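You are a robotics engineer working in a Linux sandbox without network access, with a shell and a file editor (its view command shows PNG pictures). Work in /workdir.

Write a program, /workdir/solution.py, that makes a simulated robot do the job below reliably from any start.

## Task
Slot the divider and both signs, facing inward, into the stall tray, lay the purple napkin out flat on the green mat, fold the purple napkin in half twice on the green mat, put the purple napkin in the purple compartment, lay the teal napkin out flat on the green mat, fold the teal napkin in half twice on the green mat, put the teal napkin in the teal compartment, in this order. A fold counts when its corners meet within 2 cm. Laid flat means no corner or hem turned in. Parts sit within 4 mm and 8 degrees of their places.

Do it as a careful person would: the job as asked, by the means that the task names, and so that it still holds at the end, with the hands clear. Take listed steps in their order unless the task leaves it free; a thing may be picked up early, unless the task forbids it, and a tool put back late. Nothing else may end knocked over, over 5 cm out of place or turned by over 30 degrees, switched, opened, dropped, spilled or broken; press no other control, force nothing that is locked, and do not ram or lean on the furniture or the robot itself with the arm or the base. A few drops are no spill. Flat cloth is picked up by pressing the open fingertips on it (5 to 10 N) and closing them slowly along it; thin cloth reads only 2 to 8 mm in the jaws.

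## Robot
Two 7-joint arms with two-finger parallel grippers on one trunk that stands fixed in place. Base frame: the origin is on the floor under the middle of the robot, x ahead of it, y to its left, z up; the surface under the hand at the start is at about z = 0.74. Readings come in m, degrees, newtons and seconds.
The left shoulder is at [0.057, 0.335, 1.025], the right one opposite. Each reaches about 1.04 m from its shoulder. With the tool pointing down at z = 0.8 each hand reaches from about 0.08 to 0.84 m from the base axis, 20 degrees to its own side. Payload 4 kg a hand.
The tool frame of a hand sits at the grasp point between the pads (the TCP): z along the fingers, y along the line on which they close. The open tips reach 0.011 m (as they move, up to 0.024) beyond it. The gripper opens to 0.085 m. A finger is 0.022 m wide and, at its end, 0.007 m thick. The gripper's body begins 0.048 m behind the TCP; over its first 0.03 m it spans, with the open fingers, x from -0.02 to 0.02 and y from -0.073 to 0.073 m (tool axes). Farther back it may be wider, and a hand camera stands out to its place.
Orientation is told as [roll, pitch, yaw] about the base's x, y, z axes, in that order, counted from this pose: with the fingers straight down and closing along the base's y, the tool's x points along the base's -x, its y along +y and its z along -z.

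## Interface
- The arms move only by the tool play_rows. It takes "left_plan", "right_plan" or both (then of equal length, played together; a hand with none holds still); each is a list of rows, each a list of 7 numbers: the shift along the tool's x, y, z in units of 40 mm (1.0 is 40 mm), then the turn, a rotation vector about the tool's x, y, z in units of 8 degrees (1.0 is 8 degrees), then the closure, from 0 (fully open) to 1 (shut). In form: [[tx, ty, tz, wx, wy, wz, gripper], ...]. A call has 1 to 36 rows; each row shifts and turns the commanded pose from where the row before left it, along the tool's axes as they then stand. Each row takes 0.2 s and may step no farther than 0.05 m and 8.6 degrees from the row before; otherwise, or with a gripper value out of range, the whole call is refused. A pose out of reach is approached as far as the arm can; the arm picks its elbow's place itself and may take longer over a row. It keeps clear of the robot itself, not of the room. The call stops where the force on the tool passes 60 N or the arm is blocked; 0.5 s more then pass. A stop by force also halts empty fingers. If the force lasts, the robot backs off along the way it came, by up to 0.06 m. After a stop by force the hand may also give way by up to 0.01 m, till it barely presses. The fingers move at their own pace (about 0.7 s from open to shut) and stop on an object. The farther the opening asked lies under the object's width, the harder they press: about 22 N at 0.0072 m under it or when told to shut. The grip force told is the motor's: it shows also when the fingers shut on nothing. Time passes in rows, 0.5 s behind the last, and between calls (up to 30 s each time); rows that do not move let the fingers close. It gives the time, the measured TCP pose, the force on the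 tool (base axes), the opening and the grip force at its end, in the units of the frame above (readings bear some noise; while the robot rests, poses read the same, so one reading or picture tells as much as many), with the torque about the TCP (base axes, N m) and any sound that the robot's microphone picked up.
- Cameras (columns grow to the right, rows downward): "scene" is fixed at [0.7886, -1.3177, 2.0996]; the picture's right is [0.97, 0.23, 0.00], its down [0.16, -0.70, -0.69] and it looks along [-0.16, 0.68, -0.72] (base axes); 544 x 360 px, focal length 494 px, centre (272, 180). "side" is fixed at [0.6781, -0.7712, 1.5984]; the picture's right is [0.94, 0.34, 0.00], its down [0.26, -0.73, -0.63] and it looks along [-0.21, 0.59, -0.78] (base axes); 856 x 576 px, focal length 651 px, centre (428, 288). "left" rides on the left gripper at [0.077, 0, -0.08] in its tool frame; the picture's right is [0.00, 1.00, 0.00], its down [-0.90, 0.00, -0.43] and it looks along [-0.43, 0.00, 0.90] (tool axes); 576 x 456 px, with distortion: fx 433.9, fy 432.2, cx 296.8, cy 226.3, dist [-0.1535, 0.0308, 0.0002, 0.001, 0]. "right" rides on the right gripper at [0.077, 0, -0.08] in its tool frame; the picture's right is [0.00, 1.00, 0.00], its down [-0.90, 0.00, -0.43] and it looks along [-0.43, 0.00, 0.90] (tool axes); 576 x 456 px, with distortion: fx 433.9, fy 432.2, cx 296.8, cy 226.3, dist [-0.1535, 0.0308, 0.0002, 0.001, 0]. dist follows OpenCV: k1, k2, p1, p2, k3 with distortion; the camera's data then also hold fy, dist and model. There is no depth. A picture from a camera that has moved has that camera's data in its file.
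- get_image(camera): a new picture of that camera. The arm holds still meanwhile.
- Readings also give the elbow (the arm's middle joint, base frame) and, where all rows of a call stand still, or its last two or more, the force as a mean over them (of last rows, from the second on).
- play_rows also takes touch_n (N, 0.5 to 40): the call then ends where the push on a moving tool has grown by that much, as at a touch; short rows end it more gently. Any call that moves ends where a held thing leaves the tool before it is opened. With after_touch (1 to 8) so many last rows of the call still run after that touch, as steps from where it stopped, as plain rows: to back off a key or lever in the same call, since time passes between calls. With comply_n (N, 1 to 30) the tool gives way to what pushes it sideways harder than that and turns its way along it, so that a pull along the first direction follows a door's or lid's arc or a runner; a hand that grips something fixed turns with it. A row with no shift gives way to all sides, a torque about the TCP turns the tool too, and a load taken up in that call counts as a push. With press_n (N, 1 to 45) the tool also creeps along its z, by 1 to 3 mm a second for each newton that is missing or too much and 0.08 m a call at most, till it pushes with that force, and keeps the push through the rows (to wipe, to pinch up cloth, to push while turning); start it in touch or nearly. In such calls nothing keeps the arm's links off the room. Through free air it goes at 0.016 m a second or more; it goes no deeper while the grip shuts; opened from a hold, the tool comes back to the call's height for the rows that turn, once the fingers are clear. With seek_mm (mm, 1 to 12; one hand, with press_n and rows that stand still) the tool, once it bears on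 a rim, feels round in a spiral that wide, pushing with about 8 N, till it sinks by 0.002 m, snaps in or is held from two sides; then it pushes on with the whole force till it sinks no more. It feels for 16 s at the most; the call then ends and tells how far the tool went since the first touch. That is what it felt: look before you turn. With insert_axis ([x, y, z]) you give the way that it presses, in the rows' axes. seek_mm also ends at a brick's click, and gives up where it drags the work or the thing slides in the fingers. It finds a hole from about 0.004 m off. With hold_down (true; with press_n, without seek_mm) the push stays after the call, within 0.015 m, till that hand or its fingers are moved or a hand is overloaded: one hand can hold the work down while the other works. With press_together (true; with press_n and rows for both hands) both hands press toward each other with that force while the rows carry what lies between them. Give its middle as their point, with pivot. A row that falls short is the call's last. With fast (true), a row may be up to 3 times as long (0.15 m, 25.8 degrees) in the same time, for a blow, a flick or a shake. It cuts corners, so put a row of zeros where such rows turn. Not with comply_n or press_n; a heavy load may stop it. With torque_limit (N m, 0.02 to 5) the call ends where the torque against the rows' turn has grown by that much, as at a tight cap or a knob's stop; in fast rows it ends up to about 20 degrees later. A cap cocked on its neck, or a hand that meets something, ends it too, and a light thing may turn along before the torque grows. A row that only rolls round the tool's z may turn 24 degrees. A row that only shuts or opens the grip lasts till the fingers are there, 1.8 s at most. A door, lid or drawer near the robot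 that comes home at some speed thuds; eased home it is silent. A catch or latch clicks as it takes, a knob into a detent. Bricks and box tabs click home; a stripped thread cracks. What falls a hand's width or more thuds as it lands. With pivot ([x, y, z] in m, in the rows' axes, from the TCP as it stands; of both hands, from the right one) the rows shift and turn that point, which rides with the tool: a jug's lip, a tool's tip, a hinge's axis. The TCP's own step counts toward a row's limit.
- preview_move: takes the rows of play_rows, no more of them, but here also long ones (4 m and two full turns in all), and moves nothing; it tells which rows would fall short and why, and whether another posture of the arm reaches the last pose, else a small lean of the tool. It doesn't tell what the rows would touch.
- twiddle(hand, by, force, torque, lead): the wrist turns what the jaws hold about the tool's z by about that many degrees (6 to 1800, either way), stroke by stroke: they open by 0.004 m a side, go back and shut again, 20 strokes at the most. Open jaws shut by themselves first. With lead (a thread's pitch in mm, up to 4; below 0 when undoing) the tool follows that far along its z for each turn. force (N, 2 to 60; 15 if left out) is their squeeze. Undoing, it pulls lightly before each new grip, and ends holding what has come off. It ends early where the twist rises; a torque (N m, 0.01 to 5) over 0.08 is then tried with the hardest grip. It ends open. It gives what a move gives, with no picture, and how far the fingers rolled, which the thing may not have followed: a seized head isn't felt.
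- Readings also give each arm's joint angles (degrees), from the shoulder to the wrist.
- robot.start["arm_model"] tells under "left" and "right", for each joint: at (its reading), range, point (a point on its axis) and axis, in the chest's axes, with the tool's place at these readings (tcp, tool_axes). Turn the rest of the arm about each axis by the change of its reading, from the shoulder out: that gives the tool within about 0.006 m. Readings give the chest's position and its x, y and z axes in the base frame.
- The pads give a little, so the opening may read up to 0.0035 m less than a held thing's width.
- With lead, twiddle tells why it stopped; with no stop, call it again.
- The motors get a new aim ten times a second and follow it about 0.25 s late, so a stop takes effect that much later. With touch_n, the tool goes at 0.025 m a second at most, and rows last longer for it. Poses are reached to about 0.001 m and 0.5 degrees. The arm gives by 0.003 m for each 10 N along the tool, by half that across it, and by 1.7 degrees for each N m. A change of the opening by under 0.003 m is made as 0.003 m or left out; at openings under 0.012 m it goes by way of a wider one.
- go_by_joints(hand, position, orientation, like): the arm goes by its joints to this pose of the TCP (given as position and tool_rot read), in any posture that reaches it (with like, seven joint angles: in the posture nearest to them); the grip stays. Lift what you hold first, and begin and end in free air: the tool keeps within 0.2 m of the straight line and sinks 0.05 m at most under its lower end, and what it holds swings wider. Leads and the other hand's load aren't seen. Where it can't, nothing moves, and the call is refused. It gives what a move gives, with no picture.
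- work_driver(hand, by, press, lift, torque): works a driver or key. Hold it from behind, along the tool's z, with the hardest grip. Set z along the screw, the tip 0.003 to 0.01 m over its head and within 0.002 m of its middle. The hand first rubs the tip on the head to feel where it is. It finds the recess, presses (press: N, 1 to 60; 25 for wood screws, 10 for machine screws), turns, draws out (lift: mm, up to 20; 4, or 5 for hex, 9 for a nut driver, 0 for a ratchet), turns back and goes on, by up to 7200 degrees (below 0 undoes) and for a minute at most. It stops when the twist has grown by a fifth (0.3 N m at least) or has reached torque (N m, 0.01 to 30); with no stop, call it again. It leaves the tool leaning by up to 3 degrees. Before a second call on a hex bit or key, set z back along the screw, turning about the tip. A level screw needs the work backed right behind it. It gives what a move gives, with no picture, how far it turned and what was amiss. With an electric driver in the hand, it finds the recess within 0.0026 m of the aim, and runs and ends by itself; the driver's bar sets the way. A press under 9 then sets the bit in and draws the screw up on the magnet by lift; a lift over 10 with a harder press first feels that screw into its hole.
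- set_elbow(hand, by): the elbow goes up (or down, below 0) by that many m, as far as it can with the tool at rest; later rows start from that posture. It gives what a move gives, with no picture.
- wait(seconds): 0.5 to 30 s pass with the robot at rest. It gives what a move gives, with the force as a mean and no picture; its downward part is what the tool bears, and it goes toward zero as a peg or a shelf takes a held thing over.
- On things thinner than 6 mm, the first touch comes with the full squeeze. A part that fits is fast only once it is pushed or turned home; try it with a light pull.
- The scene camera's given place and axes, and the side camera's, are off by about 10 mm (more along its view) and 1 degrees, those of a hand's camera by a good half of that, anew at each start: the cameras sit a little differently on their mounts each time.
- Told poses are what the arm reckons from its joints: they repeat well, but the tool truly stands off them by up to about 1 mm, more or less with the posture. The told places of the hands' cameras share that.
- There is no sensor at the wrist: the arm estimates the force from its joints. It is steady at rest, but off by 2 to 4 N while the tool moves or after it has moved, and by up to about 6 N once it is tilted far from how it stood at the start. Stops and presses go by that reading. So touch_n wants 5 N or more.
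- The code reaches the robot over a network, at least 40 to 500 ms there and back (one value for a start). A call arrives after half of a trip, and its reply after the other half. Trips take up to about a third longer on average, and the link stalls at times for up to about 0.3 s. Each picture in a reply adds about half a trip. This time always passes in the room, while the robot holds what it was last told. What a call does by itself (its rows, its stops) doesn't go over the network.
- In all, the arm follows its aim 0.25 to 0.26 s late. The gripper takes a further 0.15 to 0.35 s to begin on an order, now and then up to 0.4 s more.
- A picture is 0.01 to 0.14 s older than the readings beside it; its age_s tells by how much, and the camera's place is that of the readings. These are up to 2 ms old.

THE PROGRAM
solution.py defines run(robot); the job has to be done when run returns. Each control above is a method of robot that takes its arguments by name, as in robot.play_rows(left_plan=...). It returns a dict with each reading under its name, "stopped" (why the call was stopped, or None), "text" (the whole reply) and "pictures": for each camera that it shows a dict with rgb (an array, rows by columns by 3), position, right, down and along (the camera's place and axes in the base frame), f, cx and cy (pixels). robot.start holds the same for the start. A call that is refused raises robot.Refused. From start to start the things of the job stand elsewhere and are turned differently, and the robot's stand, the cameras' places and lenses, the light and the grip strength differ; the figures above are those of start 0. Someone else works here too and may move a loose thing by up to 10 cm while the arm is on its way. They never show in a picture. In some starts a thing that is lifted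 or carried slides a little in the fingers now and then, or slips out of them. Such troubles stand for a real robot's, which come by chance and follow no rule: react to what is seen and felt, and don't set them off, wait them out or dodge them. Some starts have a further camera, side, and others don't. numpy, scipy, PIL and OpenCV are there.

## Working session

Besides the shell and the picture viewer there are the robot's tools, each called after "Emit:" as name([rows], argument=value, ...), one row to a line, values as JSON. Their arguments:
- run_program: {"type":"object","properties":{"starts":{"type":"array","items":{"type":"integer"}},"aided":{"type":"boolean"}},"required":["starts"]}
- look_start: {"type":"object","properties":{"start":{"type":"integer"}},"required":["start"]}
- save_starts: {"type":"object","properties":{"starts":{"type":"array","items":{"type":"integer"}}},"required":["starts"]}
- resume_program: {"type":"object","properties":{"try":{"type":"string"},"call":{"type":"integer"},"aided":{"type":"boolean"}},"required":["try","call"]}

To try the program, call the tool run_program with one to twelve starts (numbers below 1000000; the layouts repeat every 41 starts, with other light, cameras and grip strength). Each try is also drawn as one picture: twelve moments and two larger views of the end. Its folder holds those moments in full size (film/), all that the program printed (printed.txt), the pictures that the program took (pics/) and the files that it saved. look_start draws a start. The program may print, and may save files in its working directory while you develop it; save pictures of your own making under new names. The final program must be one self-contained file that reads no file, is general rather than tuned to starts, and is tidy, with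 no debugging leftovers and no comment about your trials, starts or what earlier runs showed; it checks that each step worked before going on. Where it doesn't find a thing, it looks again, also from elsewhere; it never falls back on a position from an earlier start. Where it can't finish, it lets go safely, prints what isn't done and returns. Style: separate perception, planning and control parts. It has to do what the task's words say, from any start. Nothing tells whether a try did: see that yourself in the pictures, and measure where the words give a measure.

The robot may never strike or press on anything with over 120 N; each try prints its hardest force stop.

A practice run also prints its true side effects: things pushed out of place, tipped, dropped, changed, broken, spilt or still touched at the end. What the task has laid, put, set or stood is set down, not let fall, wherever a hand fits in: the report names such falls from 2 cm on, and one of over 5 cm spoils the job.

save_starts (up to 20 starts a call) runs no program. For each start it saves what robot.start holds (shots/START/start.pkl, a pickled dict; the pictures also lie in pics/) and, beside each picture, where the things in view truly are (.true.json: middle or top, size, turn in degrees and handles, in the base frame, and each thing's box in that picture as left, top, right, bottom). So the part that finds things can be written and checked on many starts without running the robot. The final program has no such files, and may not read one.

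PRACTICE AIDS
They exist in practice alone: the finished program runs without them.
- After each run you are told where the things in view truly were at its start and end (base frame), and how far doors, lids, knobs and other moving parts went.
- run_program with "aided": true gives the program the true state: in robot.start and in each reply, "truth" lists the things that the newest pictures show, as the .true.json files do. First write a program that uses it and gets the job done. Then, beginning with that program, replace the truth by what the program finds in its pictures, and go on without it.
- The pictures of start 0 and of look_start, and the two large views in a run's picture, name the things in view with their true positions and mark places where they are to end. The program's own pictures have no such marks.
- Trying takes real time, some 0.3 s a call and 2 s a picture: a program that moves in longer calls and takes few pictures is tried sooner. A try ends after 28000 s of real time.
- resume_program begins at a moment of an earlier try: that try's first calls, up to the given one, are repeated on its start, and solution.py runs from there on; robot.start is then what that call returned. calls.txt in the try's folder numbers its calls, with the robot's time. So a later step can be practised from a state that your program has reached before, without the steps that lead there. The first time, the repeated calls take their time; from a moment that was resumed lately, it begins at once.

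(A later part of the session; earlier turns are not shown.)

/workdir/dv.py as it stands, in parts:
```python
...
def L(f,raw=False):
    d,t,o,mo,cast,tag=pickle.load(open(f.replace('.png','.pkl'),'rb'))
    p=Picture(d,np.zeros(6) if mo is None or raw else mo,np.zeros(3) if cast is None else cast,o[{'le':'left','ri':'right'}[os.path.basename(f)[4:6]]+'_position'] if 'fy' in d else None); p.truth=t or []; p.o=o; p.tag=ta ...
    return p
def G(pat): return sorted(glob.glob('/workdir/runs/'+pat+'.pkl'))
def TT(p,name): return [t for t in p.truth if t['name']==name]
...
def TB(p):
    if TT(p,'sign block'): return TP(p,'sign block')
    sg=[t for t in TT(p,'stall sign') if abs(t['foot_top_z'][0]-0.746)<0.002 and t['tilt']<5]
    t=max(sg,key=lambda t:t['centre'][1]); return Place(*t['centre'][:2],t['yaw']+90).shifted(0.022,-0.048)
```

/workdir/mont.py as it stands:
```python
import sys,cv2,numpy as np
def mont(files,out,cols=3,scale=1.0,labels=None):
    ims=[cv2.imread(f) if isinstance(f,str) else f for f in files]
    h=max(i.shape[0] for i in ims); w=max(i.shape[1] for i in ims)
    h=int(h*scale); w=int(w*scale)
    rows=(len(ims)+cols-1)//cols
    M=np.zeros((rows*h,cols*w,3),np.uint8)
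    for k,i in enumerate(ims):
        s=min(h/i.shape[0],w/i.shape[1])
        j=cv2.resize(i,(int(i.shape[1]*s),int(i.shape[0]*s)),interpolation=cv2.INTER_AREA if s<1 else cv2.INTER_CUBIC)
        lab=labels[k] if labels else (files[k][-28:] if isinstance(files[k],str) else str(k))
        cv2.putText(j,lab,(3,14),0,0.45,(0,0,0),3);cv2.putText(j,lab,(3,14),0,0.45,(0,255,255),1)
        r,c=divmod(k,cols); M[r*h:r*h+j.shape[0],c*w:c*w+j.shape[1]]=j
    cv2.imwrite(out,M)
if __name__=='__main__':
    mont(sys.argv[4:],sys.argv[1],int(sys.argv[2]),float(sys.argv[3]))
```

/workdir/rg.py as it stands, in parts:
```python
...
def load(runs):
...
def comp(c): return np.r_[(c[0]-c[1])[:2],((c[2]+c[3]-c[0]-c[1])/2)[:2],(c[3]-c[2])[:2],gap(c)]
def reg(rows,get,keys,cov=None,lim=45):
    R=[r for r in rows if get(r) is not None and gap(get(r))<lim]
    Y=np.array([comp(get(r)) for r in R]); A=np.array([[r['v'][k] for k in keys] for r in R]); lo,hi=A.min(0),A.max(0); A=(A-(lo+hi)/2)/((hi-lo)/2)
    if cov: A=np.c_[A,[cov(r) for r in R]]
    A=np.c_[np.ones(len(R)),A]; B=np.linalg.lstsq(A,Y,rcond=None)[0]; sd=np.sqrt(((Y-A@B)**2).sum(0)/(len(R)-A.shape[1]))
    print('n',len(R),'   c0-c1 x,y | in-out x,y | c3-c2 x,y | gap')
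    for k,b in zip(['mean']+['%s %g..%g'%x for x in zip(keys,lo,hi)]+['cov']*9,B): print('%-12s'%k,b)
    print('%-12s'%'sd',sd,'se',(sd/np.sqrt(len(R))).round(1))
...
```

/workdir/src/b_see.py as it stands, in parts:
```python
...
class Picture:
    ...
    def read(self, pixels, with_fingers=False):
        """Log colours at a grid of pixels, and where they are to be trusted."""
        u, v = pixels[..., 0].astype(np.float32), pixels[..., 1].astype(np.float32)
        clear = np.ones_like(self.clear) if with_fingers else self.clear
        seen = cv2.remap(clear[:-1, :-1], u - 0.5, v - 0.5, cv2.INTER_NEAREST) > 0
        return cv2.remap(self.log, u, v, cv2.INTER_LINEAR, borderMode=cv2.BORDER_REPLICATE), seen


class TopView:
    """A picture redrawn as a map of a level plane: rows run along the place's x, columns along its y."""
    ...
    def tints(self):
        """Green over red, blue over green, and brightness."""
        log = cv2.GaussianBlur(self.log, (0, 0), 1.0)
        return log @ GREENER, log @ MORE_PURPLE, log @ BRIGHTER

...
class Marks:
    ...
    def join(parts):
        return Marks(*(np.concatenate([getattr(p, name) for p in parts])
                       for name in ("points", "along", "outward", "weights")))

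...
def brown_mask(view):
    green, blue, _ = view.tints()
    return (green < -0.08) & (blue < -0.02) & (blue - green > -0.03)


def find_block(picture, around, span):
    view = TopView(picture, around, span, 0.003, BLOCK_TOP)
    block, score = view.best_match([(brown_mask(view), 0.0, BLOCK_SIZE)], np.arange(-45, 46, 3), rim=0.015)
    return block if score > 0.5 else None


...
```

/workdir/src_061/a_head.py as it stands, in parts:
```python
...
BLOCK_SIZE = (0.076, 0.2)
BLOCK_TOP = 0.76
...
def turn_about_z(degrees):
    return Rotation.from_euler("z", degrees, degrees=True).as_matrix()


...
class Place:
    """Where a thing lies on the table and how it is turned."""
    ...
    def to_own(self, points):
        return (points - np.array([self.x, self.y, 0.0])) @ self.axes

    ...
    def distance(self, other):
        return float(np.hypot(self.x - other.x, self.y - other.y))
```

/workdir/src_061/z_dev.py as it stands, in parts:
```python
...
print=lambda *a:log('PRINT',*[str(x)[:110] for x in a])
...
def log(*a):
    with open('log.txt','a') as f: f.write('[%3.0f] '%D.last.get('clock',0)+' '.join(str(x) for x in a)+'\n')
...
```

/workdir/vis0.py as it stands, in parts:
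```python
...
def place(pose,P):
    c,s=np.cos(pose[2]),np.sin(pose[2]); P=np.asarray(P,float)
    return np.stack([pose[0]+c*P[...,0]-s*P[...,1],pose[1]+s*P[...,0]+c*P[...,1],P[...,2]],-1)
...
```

```bash
cd /workdir; python cl.py 063 | sed 's/ w[0-9.]*,[0-9.]* F1/ F1/' | cut -c1-330; grep -h "SHORT\|REACH\|PRINT" runs/063*/log.txt | cut -c1-900; grep -h joints runs/063_start92/log.txt runs/063_start104/log.txt runs/063_start106/log.txt; python - <<'E'
from rg import *
R=load(['063']); R=[r for r in R if 's92' not in r['n']]
for r in R: r['v']={k:v for k,v in r['v'].items()}
print('mat'); reg(R,lambda r:r['mat'][1] if len(r['mat'])>1 else None,['hx','tx'])
E
```

```text
runs/063_start108 picture, self.colour, self.bench.tray)
                  ~~~~~~~~~~~~~~^^^^^^^^^^^^^^^^^^^^^^^^^^^^^^^^^^^^^^^
  File "solution.py", line 803, in packet_in_tray
    view = TopView(picture, tray.shifted(COMPARTMENT_X[colour]), (0.184, 0.184), 0.001, TRAY_FLOOR + 0.002)
  File "solution.py", line 235, in __init__
    self.log, self.seen = picture.read(picture.project(self.points))
                          ^^^^^^^^^^^^
AttributeError: 'NoneType' object has no attribute 'read'

[592] END real 1396

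hx=56 tx=16 sy=164 sr=-3 sl=10 si=50 sd=40 s105p F1 1 | w1.9 G14[12] | w1.9 G15[17] !stop 213 stopped in row 5 (right hand): the held thing left  >60 G17[11]
hx=56 tx=16 sy=164 sr=13 sl=10 si=50 sd=40 s111p F1 1 | w2.0 G13[8] | w2.0 G13[7]
hx=56 tx=16 sy=164 sr=13 sl=28 si=50 sd=50 s112t F1 1 | w2.0 G8[10] | w2.0 !REACH 280 ['_lay_down', 'w'] 17.7, 52.7] right_elbow: [0.474 !REACH 281 ['travel', 'rest'] 17.6, 50.5] right_elbow: [0.46,
hx=56 tx=16 sy=164 sr=13 sl=28 si=68 sd=50 s103t F1 1 | w1.9 G18[18] >60 G14[13] | w1.9 G30[31](-12,-10,5)(0,-8,5)(7,13,10)(5,5,7) >60 G17[12]
hx=56 tx=16 sy=180 sr=-3 sl=10 si=68 sd=50 s108p F1 3 | w1.9 G15[8] | w1.9 G32[28](-13,-15,7)(11,4,5)(1,8,6)(0,1,6) >60 G19[8]
hx=56 tx=16 sy=180 sr=-3 sl=28 si=68 sd=50 s110p F1 2 | w1.9 G15[16] | w1.9 G33[32](-15,-17,5)(2,3,5)(4,9,6)(8,5,6) >60 G11[14]
hx=56 tx=24 sy=164 sr=-3 sl=28 si=68 sd=40 s111t F1 1 | w2.4 G13[6] | w2.0 G12[13]
hx=56 tx=24 sy=164 sr=13 sl=10 si=50 sd=50 s109t F1 5 | w2.1 G8[4] | w2.7 G13[14]
hx=56 tx=24 sy=180 sr=-3 sl=28 si=50 sd=40 s105t F1 1 | w2.4 G9[10] | w1.9 G19[18] >32 G15[15] >32 G14[14]
hx=56 tx=24 sy=180 sr=-3 sl=28 si=50 sd=50 s107p F1 6 | w2.0 G12[13] | w2.0 G10[11] !stop 216 stopped in row 2 (left hand): the held thing left t
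hx=56 tx=24 sy=180 sr=13 sl=10 si=68 sd=40 s103p F1 2 | w1.9 G16[16] >60 G11[11] | w1.9 G9[9]
hx=63 tx=18 sy=172 sr=5 sl=18 si=58 sd=40 s92p F1 1 | w2.0 G10[11] | w1.5 w1.5 w2.0 G16[22] >60 G14[10]
hx=63 tx=18 sy=172 sr=5 sl=18 si=58 sd=40 s92t F1 2 | w2.0 G11[7] | w2.5 G18[14]
hx=66 tx=16 sy=164 sr=-3 sl=10 si=68 sd=40 s107t F1 2 | w2.0 G11[7] | w2.0 G14[9]
hx=66 tx=16 sy=180 sr=-3 sl=10 si=50 sd=50 s113t F1 3 | w1.9 G13[11] | w2.2 G17[14] >53 G10[17] >53 G4[10]
hx=66 tx=16 sy=180 sr=13 sl=10 si=50 sd=40 s106t F1 1 | w2.0 G10[9] | w2.0 G17[9]
hx=66 tx=16 sy=180 sr=13 sl=28 si=50 sd=40 s106p F1 2 | w2.3 G12[4] | w2.0 G34[35](-11,-20,5)(9,5,5)(-4,4,5)(6,9,6) >28 G31[22](-10,-16,5)(10,7,5)(-3,3,5)(3,5,6)
hx=66 tx=16 sy=180 sr=13 sl=28 si=68 sd=50 s108t F1 1 | w2.2 G8[9] | w1.9 !REACH 280 ['travel', 'look'] 117.5, 50.6] right_elbow: [0.46
hx=66 tx=24 sy=164 sr=-3 sl=10 si=50 sd=50 s113p F1 1 | w2.2 G7[9] | w1.9 G8[11]
hx=66 tx=24 sy=164 sr=13 sl=28 si=50 sd=50 s104p F1 1 | w1.9 G12[8] | w2.5 !REACH 200 ['_lay_down', 'w'] 17.4, 83.7] right_elbow: [0.476 !REACH 204 ['go', 'let_go'] 7.5, 83.6] right_elbow: [0.4781, 
hx=66 tx=24 sy=164 sr=13 sl=28 si=68 sd=40 s112p F1 2 | w2.0 G26[12](-6,0,10)(7,-14,0)(-3,8,8)(2,6,8) | w2.0 G24[24](-7,-10,12)(-3,-5,5)(0,9,9)(10,5,9) >60 G17[12]
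hx=66 tx=24 sy=180 sr=-3 sl=28 si=50 sd=40 s110t F1 2 | w1.9 G13[11] | w1.9 G15[13]
hx=66 tx=24 sy=180 sr=13 sl=10 si=68 sd=50 s109p F1 1 | w2.1 G16[18] >60 G15[4] | w1.7 w2.1 G13[5]
[ 73]    REACH 33 ['travel', 'look'] 5.4, 82.2] right_elbow: [-0.085, -0.3979, 1.414] right hand out of reach, approached as far as the arm can: row 12 (row 12: the arm would meet the robot's body; short by 0.01 m and 0.0 degrees) right 
[ 73]    SHORT 33 ['travel', 'look', 'locate', 'locate_block'] les: [-38.5, 4.1, -15.9, 102.0, 1.2, 74.3, -67.7] left_elbow: [0.079, 0.3521, 1.4449] right_position: [0.1745, -0.2745, 0.9746] right_tool_rot: [0.1, 0.1, -73.8] right_wrist_force: [0.3, -0.8, 0.9] right_moment: [0.18, -0.14, 0.12] right_grip_width: 0.0851 right_finger_force: 0.1 right_joint angles: [23.2, -22.3, -1.2, 136.7, -0.5, 65.4, 82.2] right_elbow: [-0.085, -0.3979, 1.414] right hand out of reach, approached as far as the arm can: row 12 (row 12: the arm would meet the robot's body; short by 0.01 m and 0.0 degrees) right joints allow a turn about the tool's z of: [0.0, -90.0] chest position: [-0.0001, 0.0, 1.0249] chest axes: [[1.0, -0.0001, 0.0], [0.0001, 1.0, 0.0], [0.0, 0.0, 1.0]]
[364]    REACH 200 ['_lay_down', 'w'] 17.4, 83.7] right_elbow: [0.4769, -0.284, 1.057] right hand out of reach, approached as far as the arm can: row 6 (row 6: joint 1, 6 at its end (1 is at the shoulder); short by 0.006 m and 0.0 degrees
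[364]    SHORT 200 ['_lay_down', 'w', 'put_away', 'w'] , 3.1, 1.2, 102.3, 0.1, 74.4, -66.7] left_elbow: [0.0788, 0.344, 1.445] right_position: [0.3803, -0.4548, 0.7922] right_tool_rot: [-23.9, -19.8, 168.0] right_wrist_force: [-2.2, -1.4, 3.4] right_moment: [0.09, -0.37, -0.25] right_grip_width: 0.0025 right_finger_force: 22.3 right_joint angles: [-175.3, -84.8, -87.5, 100.0, -67.3, 117.4, 83.7] right_elbow: [0.4769, -0.284, 1.057] right hand out of reach, approached as far as the arm can: row 6 (row 6: joint 1, 6 at its end (1 is at the shoulder); short by 0.006 m and 0.0 degrees) right joints allow a turn about the tool's z of: [250.0, -90.0] chest position: [-0.0, 0.0001, 1.0247] chest axes: [[1.0, 0.0, 0.0], [0.0, 1.0, 0.0], [0.0, 0.0, 1.0]]
[364] PRINT Stopped: the right hand does not get to where it is sent. Not done: put the purple napkin in its compartment; 
[369]    REACH 204 ['go', 'let_go'] 7.5, 83.6] right_elbow: [0.4781, -0.2861, 1.044] right hand out of reach, approached as far as the arm can: row 1 (row 1: joint 1, 6 at its end (1 is at the shoulder); short by 0.011 m and 0.0 degrees
[369]    SHORT 204 ['go', 'let_go', 'set_down', 'free_hands'] 2.3, 3.1, 1.2, 102.3, 0.1, 74.4, -66.7] left_elbow: [0.0788, 0.344, 1.445] right_position: [0.3834, -0.4574, 0.7807] right_tool_rot: [-23.8, -19.8, 168.5] right_wrist_force: [-1.2, -0.5, 0.6] right_moment: [0.0, -0.02, -0.3] right_grip_width: 0.0425 right_finger_force: 0.0 right_joint angles: [-175.5, -86.5, -87.7, 99.2, -69.1, 117.5, 83.6] right_elbow: [0.4781, -0.2861, 1.044] right hand out of reach, approached as far as the arm can: row 1 (row 1: joint 1, 6 at its end (1 is at the shoulder); short by 0.011 m and 0.0 degrees) right joints allow a turn about the tool's z of: [250.0, -90.0] chest position: [-0.0, 0.0001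, 1.0247] chest axes: [[1.0, 0.0, 0.0], [0.0, 1.0, 0.0], [0.0, 0.0, 1.0]]
[369] PRINT The hands are not clear: the right hand does not get to where it is sent.
[ 73]    REACH 35 ['travel', 'look'] 71.2, 28.1] right_elbow: [0.0631, -0.553, 1.382] right hand out of reach, approached as far as the arm can: row 3 (row 3: the arm would meet the robot's body; short by 0.037 m and 5.0 degrees) right j
[ 73]    SHORT 35 ['travel', 'look', 'locate', 'locate_block'] int angles: [-38.1, 3.6, -15.1, 102.2, 0.9, 74.2, -67.4] left_elbow: [0.0761, 0.35, 1.4449] right_position: [0.1893, -0.2832, 0.9729] right_tool_rot: [0.2, -0.2, -87.8] right_wrist_force: [1.9, 1.1, -0.2] right_moment: [0.08, 0.22, -0.11] right_grip_width: 0.0852 right_finger_force: 0.0 right_joint angles: [-85.0, 32.6, -136.2, 135.2, 23.4, 71.2, 28.1] right_elbow: [0.0631, -0.553, 1.382] right hand out of reach, approached as far as the arm can: row 3 (row 3: the arm would meet the robot's body; short by 0.037 m and 5.0 degrees) right joints allow a turn about the tool's z of: [250.0, 0.0] chest position: [0.0003, -0.0, 1.0248] chest axes: [[1.0, 0.0, 0.0], [0.0, 1.0, 0.0], [0.0, 0.0, 1.0]]
[ 73]    REACH 32 ['travel', 'look'] .1, -22.8] right_elbow: [0.259, -0.1258, 1.3351] right hand out of reach, approached as far as the arm can: row 20 (row 20: the arm would meet the other arm; short by 0.033 m and 1.0 degrees) right jo
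[ 73]    SHORT 32 ['travel', 'look', 'locate', 'locate_block'] int angles: [-39.3, 4.0, -16.8, 101.8, 1.2, 74.2, -67.5] left_elbow: [0.0781, 0.352, 1.4451] right_position: [0.1477, 0.2707, 0.9648] right_tool_rot: [-0.9, 21.2, -90.2] right_wrist_force: [-1.9, -0.3, 0.3] right_moment: [-0.06, -0.28, 0.07] right_grip_width: 0.0852 right_finger_force: 0.0 right_joint angles: [47.5, 43.3, -58.8, 83.5, 45.1, 54.1, -22.8] right_elbow: [0.259, -0.1258, 1.3351] right hand out of reach, approached as far as the arm can: row 20 (row 20: the arm would meet the other arm; short by 0.033 m and 1.0 degrees) right joints allow a turn about the tool's z of: [0.0, -10.0] chest position: [0.0, 0.0001, 1.0249] chest axes: [[1.0, 0.0, 0.0], [0.0, 1.0, 0.0], [0.0, 0.0, 1.0]]
[592]    REACH 280 ['travel', 'look'] 117.5, 50.6] right_elbow: [0.468, -0.283, 1.117] right hand out of reach, approached as far as the arm can: row 1 (row 1: joint 1, 6 at its end (1 is at the shoulder); short by 0.01 m and 0.0 degrees)
[592]    SHORT 280 ['travel', 'look', '_look_in_tray', 'w'] 0, 31.9, 103.1, -1.7, 74.3, -63.5] left_elbow: [0.0859, 0.334, 1.445] right_position: [0.5949, -0.389, 0.8324] right_tool_rot: [-27.9, -12.4, -177.2] right_wrist_force: [-1.4, -0.3, -0.5] right_moment: [0.19, -0.09, -0.25] right_grip_width: 0.0141 right_finger_force: 0.0 right_joint angles: [-175.2, -76.6, -100.8, 58.9, -80.0, 117.5, 50.6] right_elbow: [0.468, -0.283, 1.117] right hand out of reach, approached as far as the arm can: row 1 (row 1: joint 1, 6 at its end (1 is at the shoulder); short by 0.01 m and 0.0 degrees) right joints allow a turn about the tool's z of: [220.0, -120.0] chest position: [-0.0001, 0.0002, 1.0247] chest axes: [[1.0, 0.0, 0.0], [0.0, 1.0, 0.0], [0.0, 0.0, 1.0]]
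[ 74]    REACH 32 ['travel', 'look'] .4, 40.8] right_elbow: [0.0759, -0.5669, 1.3732] right hand out of reach, approached as far as the arm can: row 11 (row 11: the arm would meet the robot's body; short by 0.037 m and 2.0 degrees) right
[ 74]    SHORT 32 ['travel', 'look', 'locate', 'locate_block'] [-39.1, 4.1, -16.5, 102.0, 1.1, 74.2, -67.8] left_elbow: [0.0792, 0.3521, 1.445] right_position: [0.1953, -0.2904, 0.9755] right_tool_rot: [0.0, -0.2, -73.5] right_wrist_force: [1.4, -1.1, 0.5] right_moment: [0.28, 0.17, -0.06] right_grip_width: 0.0853 right_finger_force: 0.2 right_joint angles: [-82.2, 34.9, -134.6, 134.4, 25.3, 73.4, 40.8] right_elbow: [0.0759, -0.5669, 1.3732] right hand out of reach, approached as far as the arm can: row 11 (row 11: the arm would meet the robot's body; short by 0.037 m and 2.0 degrees) right joints allow a turn about the tool's z of: [270.0, 0.0] chest position: [-0.0, 0.0002, 1.0247] chest axes: [[1.0, -0.0001, 0.0], [0.0001, 1.0, 0.0], [0.0, 0.0, 1.0]]
[563]    REACH 280 ['_lay_down', 'w'] 17.7, 52.7] right_elbow: [0.4741, -0.2852, 1.09] right hand out of reach, approached as far as the arm can: row 7 (row 7: joint 1, 6 at its end (1 is at the shoulder); short by 0.008 m and 0.0 degrees
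[563]    SHORT 280 ['_lay_down', 'w', 'put_away', 'w']  2.6, 25.8, 103.2, -1.1, 74.3, -64.7] left_elbow: [0.0821, 0.336, 1.445] right_position: [0.5243, -0.4324, 0.8012] right_tool_rot: [-24.2, -19.6, 168.2] right_wrist_force: [-1.9, 1.6, 0.6] right_moment: [-0.19, -0.11, -0.17] right_grip_width: 0.0139 right_finger_force: 0.0 right_joint angles: [-175.5, -80.2, -96.1, 73.6, -77.1, 117.7, 52.7] right_elbow: [0.4741, -0.2852, 1.09] right hand out of reach, approached as far as the arm can: row 7 (row 7: joint 1, 6 at its end (1 is at the shoulder); short by 0.008 m and 0.0 degrees) right joints allow a turn about the tool's z of: [220.0, -120.0] chest position: [-0.0, 0.0002, 1.0247] chest axes: [[1.0, 0.0, 0.0], [0.0, 1.0, 0.0], [0.0, 0.0, 1.0]]
[563] PRINT Stopped: the right hand does not get to where it is sent. Not done: put the teal napkin in its compartment.
[564]    REACH 281 ['travel', 'rest'] 17.6, 50.5] right_elbow: [0.46, -0.2861, 1.1469] right hand out of reach, approached as far as the arm can: row 2 (row 2: joint 1, 6 at its end (1 is at the shoulder); short by 0.012 m and 0.0 degrees
[564]    SHORT 281 ['travel', 'rest', 'run', 'run'] 9, 2.7, 25.8, 103.2, -1.1, 74.3, -64.7] left_elbow: [0.0821, 0.336, 1.445] right_position: [0.5237, -0.4305, 0.8596] right_tool_rot: [-23.9, -19.0, 168.0] right_wrist_force: [-1.4, 0.5, 0.8] right_moment: [-0.2, -0.1, -0.18] right_grip_width: 0.0139 right_finger_force: 0.2 right_joint angles: [-175.5, -72.3, -98.5, 72.8, -70.0, 117.6, 50.5] right_elbow: [0.46, -0.2861, 1.1469] right hand out of reach, approached as far as the arm can: row 2 (row 2: joint 1, 6 at its end (1 is at the shoulder); short by 0.012 m and 0.0 degrees) right joints allow a turn about the tool's z of: [220.0, -120.0] chest position: [-0.0, 0.0002, 1.0247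] chest axes: [[1.0, 0.0, 0.0], [0.0, 1.0, 0.0], [0.0, 0.0, 1.0]]
[564] PRINT The hands are not clear: the right hand does not get to where it is sent.
[283]    joints [36.1, 35.8, 26.2, 88.5, -17.8, 59.5, -95.6] [0.2641, -0.1878, 1.3644]
[329]    joints [27.0, 21.9, 5.9, 110.4, -3.0, 47.8, -22.3] [0.2028, -0.263, 1.4151]
[375]    joints [-37.8, 35.5, -6.1, 109.4, -11.6, 49.9, 32.6] [0.2489, -0.4841, 1.368]
[480]    joints [44.2, 38.7, 40.4, 88.7, -27.2, 62.6, -88.2] [0.2561, -0.1489, 1.3502]
[527]    joints [31.3, 33.9, 21.1, 91.1, -13.5, 57.3, -8.9] [0.265, -0.212, 1.373]
[558]    joints [-19.5, 52.4, 11.2, 70.4, -23.6, 72.4, 29.3] [0.3732, -0.4471, 1.281]
[294]    joints [-123.2, -64.0, -91.0, 85.7, -63.9, 91.2, -61.3] [0.2592, -0.0047, 1.2038]
[335]    joints [-110.2, -54.4, -89.2, 108.8, -55.6, 79.8, 33.6] [0.1679, -0.0009, 1.265]
[364]    SHORT 200 ['_lay_down', 'w', 'put_away', 'w'] , 3.1, 1.2, 102.3, 0.1, 74.4, -66.7] left_elbow: [0.0788, 0.344, 1.445] right_position: [0.3803, -0.4548, 0.7922] right_tool_rot: [-23.9, -19.8, 168.0] right_wrist_force: [-2.2, -1.4, 3.4] right_moment: [0.09, -0.37, -0.25] right_grip_width: 0.0025 right_finger_force: 22.3 right_joint angles: [-175.3, -84.8, -87.5, 100.0, -67.3, 117.4, 83.7] right_elbow: [0.4769, -0.284, 1.057] right hand out of reach, approached as far as the arm can: row 6 (row 6: joint 1, 6 at its end (1 is at the shoulder); short by 0.006 m and 0.0 degrees) right joints allow a turn about the tool's z of: [250.0, -90.0] chest position: [-0.0, 0.0001, 1.0247] chest axes: [[1.0, 0.0, 0.0], [0.0, 1.0, 0.0], [0.0, 0.0, 1.0]]
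[369]    SHORT 204 ['go', 'let_go', 'set_down', 'free_hands'] 2.3, 3.1, 1.2, 102.3, 0.1, 74.4, -66.7] left_elbow: [0.0788, 0.344, 1.445] right_position: [0.3834, -0.4574, 0.7807] right_tool_rot: [-23.8, -19.8, 168.5] right_wrist_force: [-1.2, -0.5, 0.6] right_moment: [0.0, -0.02, -0.3] right_grip_width: 0.0425 right_finger_force: 0.0 right_joint angles: [-175.5, -86.5, -87.7, 99.2, -69.1, 117.5, 83.6] right_elbow: [0.4781, -0.2861, 1.044] right hand out of reach, approached as far as the arm can: row 1 (row 1: joint 1, 6 at its end (1 is at the shoulder); short by 0.011 m and 0.0 degrees) right joints allow a turn about the tool's z of: [250.0, -90.0] chest position: [-0.0, 0.0001, 1.0247] chest axes: [[1.0, 0.0, 0.0], [0.0, 1.0, 0.0], [0.0, 0.0, 1.0]]
[ 73]    SHORT 32 ['travel', 'look', 'locate', 'locate_block'] int angles: [-39.3, 4.0, -16.8, 101.8, 1.2, 74.2, -67.5] left_elbow: [0.0781, 0.352, 1.4451] right_position: [0.1477, 0.2707, 0.9648] right_tool_rot: [-0.9, 21.2, -90.2] right_wrist_force: [-1.9, -0.3, 0.3] right_moment: [-0.06, -0.28, 0.07] right_grip_width: 0.0852 right_finger_force: 0.0 right_joint angles: [47.5, 43.3, -58.8, 83.5, 45.1, 54.1, -22.8] right_elbow: [0.259, -0.1258, 1.3351] right hand out of reach, approached as far as the arm can: row 20 (row 20: the arm would meet the other arm; short by 0.033 m and 1.0 degrees) right joints allow a turn about the tool's z of: [0.0, -10.0] chest position: [0.0, 0.0001, 1.0249] chest axes: [[1.0, 0.0, 0.0], [0.0, 1.0, 0.0], [0.0, 0.0, 1.0]]
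[280]    joints [35.0, 31.4, 13.2, 94.0, -8.3, 55.7, -108.9] [0.2441, -0.2081, 1.3829]
[323]    joints [27.6, 20.1, -6.7, 113.5, 3.1, 46.6, -38.5] [0.1899, -0.2681, 1.4197]
[352]    joints [-56.4, 44.4, -28.7, 107.4, 3.2, 58.5, 27.6] [0.2172, -0.577, 1.3281]
[441]    joints [42.1, 32.2, 23.7, 94.7, -14.7, 56.2, -103.3] [0.2319, -0.183, 1.3801]
[480]    joints [27.9, 30.2, 3.7, 95.8, -2.2, 54.1, -25.9] [0.25, -0.2349, 1.388]
[509]    joints [-17.9, 48.0, -3.3, 79.4, -4.0, 68.1, 16.7] [0.355, -0.4312, 1.3072]Traceback (most recent call last):
  File "<stdin>", line 2, in <module>
  File "/workdir/rg.py", line 16, in load
    elif l.startswith(('PRINT','TROUBLE','REACH')): rows[-1]['note']+=l[:70].strip()
                                                    ~~~~^^^^
IndexError: list index out of range
```

```bash
cd /workdir && cat > po.py <<'E'
import glob,pickle,sys,os,numpy as np
from multiprocessing import Pool
np.set_printoptions(suppress=True,precision=0,linewidth=200)
def one(r):
    out=[]; prev={}; flipped={'left':False,'right':False}
    for f in sorted(glob.glob(r+'/*.pkl')):
        o=pickle.load(open(f,'rb'))[2]
        for h in flipped:
            j=np.array(o[h+'_joint angles']); bad=j[1]<-12 or abs(j[0])>95 or abs(j[2])>100
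            if bad!=flipped[h] and h in prev: out.append('%s %s %s  %s %s %s -> %s %s %s'%(r[5:],h,'FLIP' if bad else 'back',prev[h][0],prev[h][1],(prev[h][2]*100),os.path.basename(f)[:-4],j,np.array(o[h+'_position'])*100))
            flipped[h]=bad; prev[h]=(os.path.basename(f)[:-4],j,np.array(o[h+'_position']))
    return out
for o in Pool(12).map(one,[r for n in sys.argv[1:] for r in sorted(glob.glob(f'runs/{n}_*'))]):
    for l in o: print(l)
E
python po.py 063 051 | cut -c1-220
```

```text
063_start104 right FLIP  032_si_leads [-37.  44. -62.  74.  39.  83.  68.] [ 58. -39.  98.] -> 034_ri_locate_block [ -97.   26. -138.  134.   19.   66.   38.] [ 20. -28.  97.]
063_start105 right FLIP  031_sc_leads [-34.  45. -75.  85.  44.  83.  48.] [ 53. -29.  98.] -> 033_ri_locate_block [ -81.   31. -126.  132.   26.   70.   28.] [ 23. -29.  97.]
063_start107 left back  001_sc_set_up [137. -44.  80.  85.  44. 100. 129.] [ 47.  28. 108.] -> 005_le_calibrate [ 24.  36. -38.  49.  22. 100. -52.] [ 47.  -1. 112.]
063_start108 right FLIP  032_si_leads [-28.  46. -70.  78.  43.  84.  50.] [ 56. -28.  98.] -> 034_ri_locate_block [ -71.   24. -129.  131.   21.   66.   21.] [ 20. -22.  97.]
063_start110 right FLIP  032_si_leads [-28.  45. -65.  76.  40.  83.  55.] [ 57. -29.  98.] -> 034_ri_locate_block [ -88.   26. -128.  132.   22.   67.   38.] [ 22. -28.  97.]
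063_start112 right FLIP  031_sc_leads [-40.  45. -76.  86.  44.  83.  53.] [ 53. -34.  98.] -> 033_si_leads [ -82.   35. -135.  134.   25.   73.   41.] [ 20. -29.  98.]
051_start67 right FLIP  032_si_leads [-30.  44. -66.  78.  40.  82.  55.] [ 56. -30.  98.] -> 034_ri_locate_block [ -59.   14. -117.  127.   15.   61.   23.] [ 20. -17.  97.]
051_start73 right FLIP  031_sc_leads [-41.  47. -79.  86.  47.  85.  51.] [ 53. -34.  98.] -> 033_si_leads [ -81.   36. -135.  134.   26.   74.   40.] [ 20. -29.  98.]
051_start73 right back  033_si_leads [ -81.   36. -135.  134.   26.   74.   40.] [ 20. -29.  98.] -> 035_ri_locate_block [ 10.  56. -54.  47.  42.  92.  42.] [61. -5. 97.]
051_start76 right FLIP  031_sc_leads [-46.  44. -82.  92.  44.  82.  50.] [ 49. -34.  98.] -> 033_ri_locate_block [-137.   74. -141.  128.   42.  114.   80.] [  4. -54.  97.]
051_start76 right back  040_le_leads [ -87.   45. -103.   96.   44.   96.  -16.] [ 36. -53. 105.] -> 043_ri_leads [-12.  48. -74.  36.  56. 104. -26.] [ 68. -26. 114.]
051_start78 right FLIP  031_sc_leads [-42.  46. -79.  88.  45.  84.  51.] [ 52. -34.  98.] -> 033_ri_locate_block [-137.   73. -142.  128.   41.  114.   79.] [  4. -53.  97.]
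051_start78 right back  034_si_leads [-137.   73. -142.  128.   41.  114.   79.] [  4. -53.  97.] -> 036_ri_locate_block [  7.  56. -54.  44.  42.  93.  48.] [64. -8. 97.]
```

```bash
cd /workdir && sed -i "s/elif l.startswith(('PRINT','TROUBLE','REACH')): rows/elif rows and l.startswith(('PRINT','TROUBLE','REACH')): rows/" rg.py && python - <<'E'
from rg import *
R=load(['063'])
for r in R: print(r['n'],len(r['mat']),len(r['tray']),end='; ')
print()
R=[r for r in R if 's92' not in r['n']]
print('mat first'); reg(R,lambda r:r['mat'][0] if r['mat'] else None,['hx','tx'])
print('tray first'); K=['hx','tx','sy','sr','sl','si','sd']
reg(R,lambda r:r['tray'][0] if r['tray'] else None,K)
print('tray - mat'); reg([r for r in R if r['tray']],lambda r:r['tray'][0]-r['mat'][-1],K)
import re,glob
for r in sorted(R,key=lambda r:(r['v']['sy'],r['v']['sd'],r['v']['si'])):
    if r['tray']: print(r['n'],list(map(int,r['v'].values())),comp(r['mat'][-1]),comp(r['tray'][0]))
T=[]
for f in glob.glob('runs/063*/log.txt'):
    t=open(f).read()
    for m in re.finditer(r'top (\d+) open [\d.]+ GAP (\d+) seen \d+\n\[ *\d+\] FOLD_TWICE \w+ hx=(\d+) tx=(\d+)',t): T.append((m[3],m[4],int(m[1])))
for k in sorted({t[:2] for t in T}): print(k,sorted(t[2] for t in T if t[:2]==k))
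E
```

```text
063s103p 3 1; 063s103t 3 2; 063s104p 2 0; 063s105p 2 2; 063s105t 2 3; 063s106p 2 2; 063s106t 2 1; 063s107p 2 1; 063s107t 2 1; 063s108p 2 2; 063s108t 2 0; 063s109p 3 1; 063s109t 2 1; 063s110p 2 2; 063s110t 2 1; 063s111p 2 1; 063s111t 2 1; 063s112p 2 2; 063s112t 2 0; 063s113p 2 1; 063s113t 2 3; 063s92p 2 2; 063s92t 2 1; 
mat first
n 21    c0-c1 x,y | in-out x,y | c3-c2 x,y | gap
mean         [-7.2 -0.8  0.4  4.4  1.4 -2.7 12.3]
hx 56..66    [-1.5  0.1 -0.3  0.   1.   1.7  0.1]
tx 16..24    [ 0.4  2.5  0.1  0.4 -0.8  0.3  0.4]
sd           [6.4 4.5 3.  3.  4.7 2.6 4.4] se [1.4 1.  0.7 0.7 1.  0.6 1. ]
tray first
n 18    c0-c1 x,y | in-out x,y | c3-c2 x,y | gap
mean         [-10.6  -6.    3.5   8.1   3.9  -3.1  18.7]
hx 56..66    [-0.9 -0.7 -0.5 -0.   0.1  1.1  0.3]
tx 16..24    [ 2.8  3.8 -0.9 -2.3  0.2 -0.  -5.8]
sy 164..180  [-2.9 -3.8 -0.9 -0.4  0.2  0.6  1.4]
sr -3..13    [-1.   0.4  0.   0.9  0.6  0.8  1.8]
sl 10..28    [-0.6 -3.2  2.7  3.8  0.5  0.1  4.8]
si 50..68    [-2.1 -0.1  1.   0.9  0.4  0.   1.7]
sd 40..50    [-0.3 -0.5  1.9  1.4 -2.2 -0.5  1.5]
sd           [6.9 7.2 4.4 3.3 5.2 4.2 5.3] se [1.6 1.7 1.  0.8 1.2 1.  1.3]
tray - mat
n 18    c0-c1 x,y | in-out x,y | c3-c2 x,y | gap
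mean         [-1.7 -6.   3.7  3.5  2.2 -0.9 12.2]
hx 56..66    [ 1.4 -1.   0.  -0.6 -0.1 -0.5  0.2]
tx 16..24    [ 2.4  1.7 -1.  -2.2  0.3 -0.3 -3.7]
sy 164..180  [-2.9 -1.9 -1.4  0.2 -1.4  0.4  0.8]
sr -3..13    [ 0.8 -0.9  0.7  0.6  0.4  0.7  2.5]
sl 10..28    [-0.3 -4.3  2.9  2.7  0.7  0.3  4.9]
si 50..68    [ 0.3  0.2  1.5  0.3 -0.8  0.1  0.7]
sd 40..50    [-0.6 -1.3  2.   1.3  0.5 -0.1  2.1]
sd           [5.  7.6 2.7 3.6 2.8 3.  6. ] se [1.2 1.8 0.6 0.8 0.7 0.7 1.4]
063s105p [56, 16, 164, -3, 10, 50, 40] [ 5.   3.   6.   6.5  7.  -4.  13.5] [ 4.   4.   7.5  8.   7.  -8.  15.2]
063s111p [56, 16, 164, 13, 10, 50, 40] [-12.   -2.   -2.    3.5   2.   -3.   12.2] [-8.   2.  -3.5  3.5  9.   1.  12.7]
063s107t [66, 16, 164, -3, 10, 68, 40] [-9.  -5.  -1.   2.5  5.   2.  10.5] [-13.   -4.   -1.    3.    9.    2.   13.7]
063s111t [56, 24, 164, -3, 28, 68, 40] [-12.   -2.   -3.    2.    0.   -2.   12.2] [-11.    0.   -1.    4.5   1.   -5.   11.2]
063s112p [66, 24, 164, 13, 28, 68, 40] [-13.   14.   -1.   14.    5.   -2.   25.5] [-4.  -5.  10.  14.5 10.  -4.  22.9]
063s109t [56, 24, 164, 13, 10, 50, 50] [-5.   3.  -1.   0.  -7.  -3.   7.6] [-12.   -3.    1.5   2.5  -1.   -4.   12.5]
063s113p [66, 24, 164, -3, 10, 50, 50] [-6.   0.   0.   3.5 -4.  -3.   7.1] [-2.  -1.   1.5  3.  -1.  -5.   6.8]
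063s103t [56, 16, 164, 13, 28, 68, 50] [-14.    0.   -1.5   6.   -3.   -6.   14. ] [-12.   -2.   12.   18.   -2.   -8.   30.2]
063s105t [56, 24, 180, -3, 28, 50, 40] [-7. -4.  1.  4.  7. -4.  9.] [-10.  -12.    2.5   9.5   9.   -3.   18.4]
063s106p [66, 16, 180, 13, 28, 50, 40] [-10.   -4.   -2.    1.    8.    2.   11.2] [-20.  -25.    2.   14.   10.    5.   33.6]
063s106t [66, 16, 180, 13, 10, 50, 40] [-10.  -4.  -2.   4.   2.  -2.  11.] [-16.   -7.   -6.    1.    0.   -7.   17.6]
063s110t [66, 24, 180, -3, 28, 50, 40] [-12.   -2.    0.5   2.5   1.   -1.   12.3] [-13.   -6.    1.    4.    1.   -4.   14.5]
063s103p [56, 24, 180, 13, 10, 68, 40] [-6.  -1.   4.   3.5  4.  -4.  10. ] [-7.  -2.   2.5  2.5  4.  -3.   8.8]
063s107p [56, 24, 180, -3, 28, 50, 50] [ 6.   7.   1.5  6.   1.  -1.  10.8] [ 2.  -2.   4.   6.5  6.  -3.   9. ]
063s113t [66, 16, 180, -3, 10, 50, 50] [-9.  -4.   3.5  4.5 -4.  -1.  12.2] [-11.  -10.    3.    6.5  -3.   -3.   16.4]
063s108p [56, 16, 180, -3, 10, 68, 50] [-14.   -5.   -6.    1.5   2.   -4.   14.9] [-24.  -19.    1.5  10.   -1.   -7.   30.7]
063s109p [66, 24, 180, 13, 10, 68, 50] [-15.    1.   -1.    4.5   9.    2.   15.2] [-12.    5.    0.5   5.5   9.    2.   13. ]
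063s110p [56, 16, 180, -3, 28, 68, 50] [-3.  -4.   5.5  6.5  0.  -7.  13.9] [-17.  -20.   12.5  14.    4.   -4.   32.2]
('56', '16') [20, 21, 22, 23, 24, 27]
('56', '24') [21, 21, 23, 27, 30]
('63', '18') [23, 25]
('66', '16') [16, 19, 22, 23, 23]
('66', '24') [18, 22, 23, 24, 25]
```

```bash
cd /workdir && python - <<'E'
from dv import *
fs=[]
for s in(104,105,108,110,112):
    for f in G('063_start%d/03[0-5]_s?_leads'%s):
        p=L(f); b=find_block(p,Place(0.5,0.05),(1,1.7)); print(f[19:],b)
        if len(fs)<6: fs.append(f.replace('.pkl','.png'))
os.system('python mont.py m.png 3 0.6 '+' '.join(fs))
E
```

```text
tart104/031_sc_leads.pkl Place(x=np.float64(0.034999999999999976), y=np.float64(0.8), yaw=np.float64(0.0))
tart104/032_si_leads.pkl Place(x=np.float64(0.197), y=np.float64(-0.30100000000000005), yaw=np.float64(0.0))
tart105/031_sc_leads.pkl Place(x=np.float64(0.22399999999999998), y=np.float64(-0.31), yaw=np.float64(-3.0))
tart105/034_si_leads.pkl Place(x=np.float64(0.05299999999999999), y=np.float64(-0.29800000000000004), yaw=np.float64(24.0))
tart108/031_sc_leads.pkl Place(x=np.float64(0.034999999999999976), y=np.float64(0.8), yaw=np.float64(0.0))
tart108/032_si_leads.pkl Place(x=np.float64(0.197), y=np.float64(-0.247), yaw=np.float64(0.0))
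tart110/031_sc_leads.pkl Place(x=np.float64(0.034999999999999976), y=np.float64(0.8), yaw=np.float64(0.0))
tart110/032_si_leads.pkl Place(x=np.float64(0.22399999999999998), y=np.float64(-0.307), yaw=np.float64(0.0))
tart112/031_sc_leads.pkl Place(x=np.float64(0.059), y=np.float64(-0.29200000000000004), yaw=np.float64(24.0))
tart112/033_si_leads.pkl Place(x=np.float64(0.9650000000000001), y=np.float64(0.8), yaw=np.float64(0.0))
```

View /workdir/m.png

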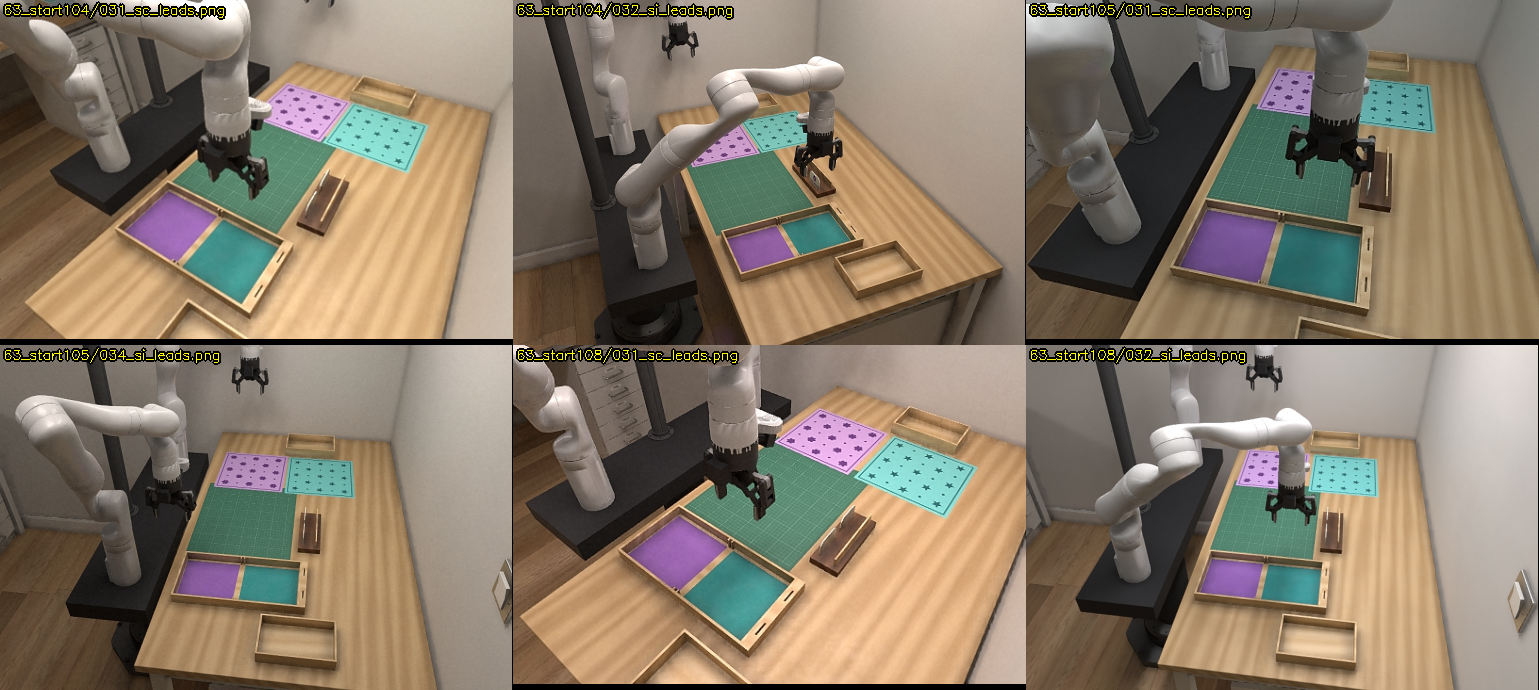

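```bash
cd /workdir && cat > t_b2.py <<'E'
from dv import *
from multiprocessing import Pool
def bm(view,patches,yaws,rim,xmin):
    seen=view.seen
    reach = max(abs(offset) + np.hypot(*size) / 2 for _, offset, size in patches) + 2 * rim
    steps = np.arange(-int(reach / view.cell), int(reach / view.cell) + 1) * view.cell
    grid = np.stack(np.meshgrid(steps, steps, indexing="ij"), axis=-1); best=(-np.inf,None)
    for yaw in yaws:
        own = grid @ turn_about_z(yaw)[:2, :2]; score=0
        for mask, offset, size in patches:
            beyond = np.max(np.abs(own - [offset, 0]) - np.array(size) / 2, axis=-1)
            inside = np.clip(0.5 - beyond / view.cell, 0, 1); around = (beyond < rim) * (1 - inside)
            kernel = (inside / inside.sum() - 0.5 * around / around.sum()).astype(np.float32)
            score = score + cv2.filter2D(np.where(seen, mask, 0.4).astype(np.float32), -1, kernel, borderType=cv2.BORDER_CONSTANT) / len(patches)
        score=np.where(view.points[...,0]>xmin,score,-1)
        i, j = np.unravel_index(np.argmax(score), score.shape)
        if score[i, j] > best[0]: best = (float(score[i, j]), Place(*view.points[i, j, :2], view.place.yaw + yaw))
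    return best[1],best[0]
def one(a):
    f,T=a; p=L(f); fixed=os.path.basename(f)[4]=='s'
    view=TopView(p,*((Place(0.5,0.05),(1,1.7)) if fixed else (T,(0.7,0.7))),0.003,BLOCK_TOP)
    g,b,br=view.tints(); m=brown_mask(view); ref=np.percentile(br[view.seen],70); o=[]
    own=np.abs(T.to_own(view.points)[...,:2]); on=np.all(own<np.array(BLOCK_SIZE)/2,axis=-1)&view.seen
    for mask in (m,m&(br<ref-0.3),(g<-0.08)&(br<ref-0.45),(g<-0.06)&(br<ref-0.35)):
        pl,sc=bm(view,[(mask,0.0,BLOCK_SIZE)],np.arange(-45,46,3),0.015,0.25); o.append((pl.distance(T),sc))
    return f,fixed,o,[np.median(x[on]) for x in(g,b,br-ref)] if on.any() else [0,0,0]
J=[]
for r in sorted(glob.glob('runs/063_*')+glob.glob('runs/051_*')):
    fs=sorted(glob.glob(r+'/*.pkl')); T=None
    for f in fs[:30]:
        p=L(f)
        if TT(p,'sign block') or TT(p,'stall sign'):
            try: T=TB(p); break
            except Exception: pass
    J+=[(f,T) for f in fs if int(os.path.basename(f)[:3])<45 and 'leads' in f and os.path.basename(f)[4]=='s']+[(f,T) for f in fs if 'locate_block' in f and L(f).truth and TT(L(f),'sign block')+TT(L(f),'stall sign')][-3:]
R=Pool(12).map(one,J); np.set_printoptions(precision=2)
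for fx in(1,0):
    A=np.array([o for f,x,o,_ in R if x==fx]); print('fixed' if fx else 'hand',len(A),np.percentile([t for f,x,o,t in R if x==fx],(0,10,50,90,100),axis=0).T)
    for k in range(A.shape[1]):
        ok=A[:,k,0]<0.05; print(k,'right',ok.sum(),'scores',np.percentile(A[ok,k,1],(0,10,50)),'wrong scores',np.sort(A[~ok,k,1])[::-1][:12])
E
time python t_b2.py
```

```text
fixed 66 [[-0.32 -0.31 -0.27 -0.18 -0.03]
 [-0.27 -0.23 -0.2  -0.16 -0.04]
 [-1.51 -0.6  -0.51 -0.43 -0.35]]
0 right 25 scores [0.35 0.63 0.74] wrong scores [0.8  0.75 0.75 0.75 0.75 0.75 0.75 0.75 0.75 0.75 0.75 0.75]
1 right 56 scores [0.35 0.68 0.8 ] wrong scores [0.82 0.8  0.8  0.8  0.74 0.68 0.59 0.32 0.3  0.3 ]
2 right 53 scores [0.34 0.6  0.69] wrong scores [0.82 0.81 0.79 0.73 0.73 0.72 0.71 0.7  0.68 0.68 0.57 0.56]
3 right 57 scores [0.43 0.75 0.79] wrong scores [0.84 0.81 0.76 0.75 0.73 0.68 0.66 0.66 0.47]
hand 72 [[-0.2  -0.2  -0.18 -0.16 -0.15]
 [-0.16 -0.15 -0.14 -0.13 -0.13]
 [-0.57 -0.53 -0.46 -0.41 -0.32]]
0 right 72 scores [0.82 0.83 0.94] wrong scores []
1 right 72 scores [0.55 0.74 0.84] wrong scores []
2 right 68 scores [0.34 0.41 0.56] wrong scores [0.31 0.31 0.31 0.3 ]
3 right 72 scores [0.46 0.72 0.82] wrong scores []
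real	1m5.621s
user	1m59.824s
sys	0m1.926s
```

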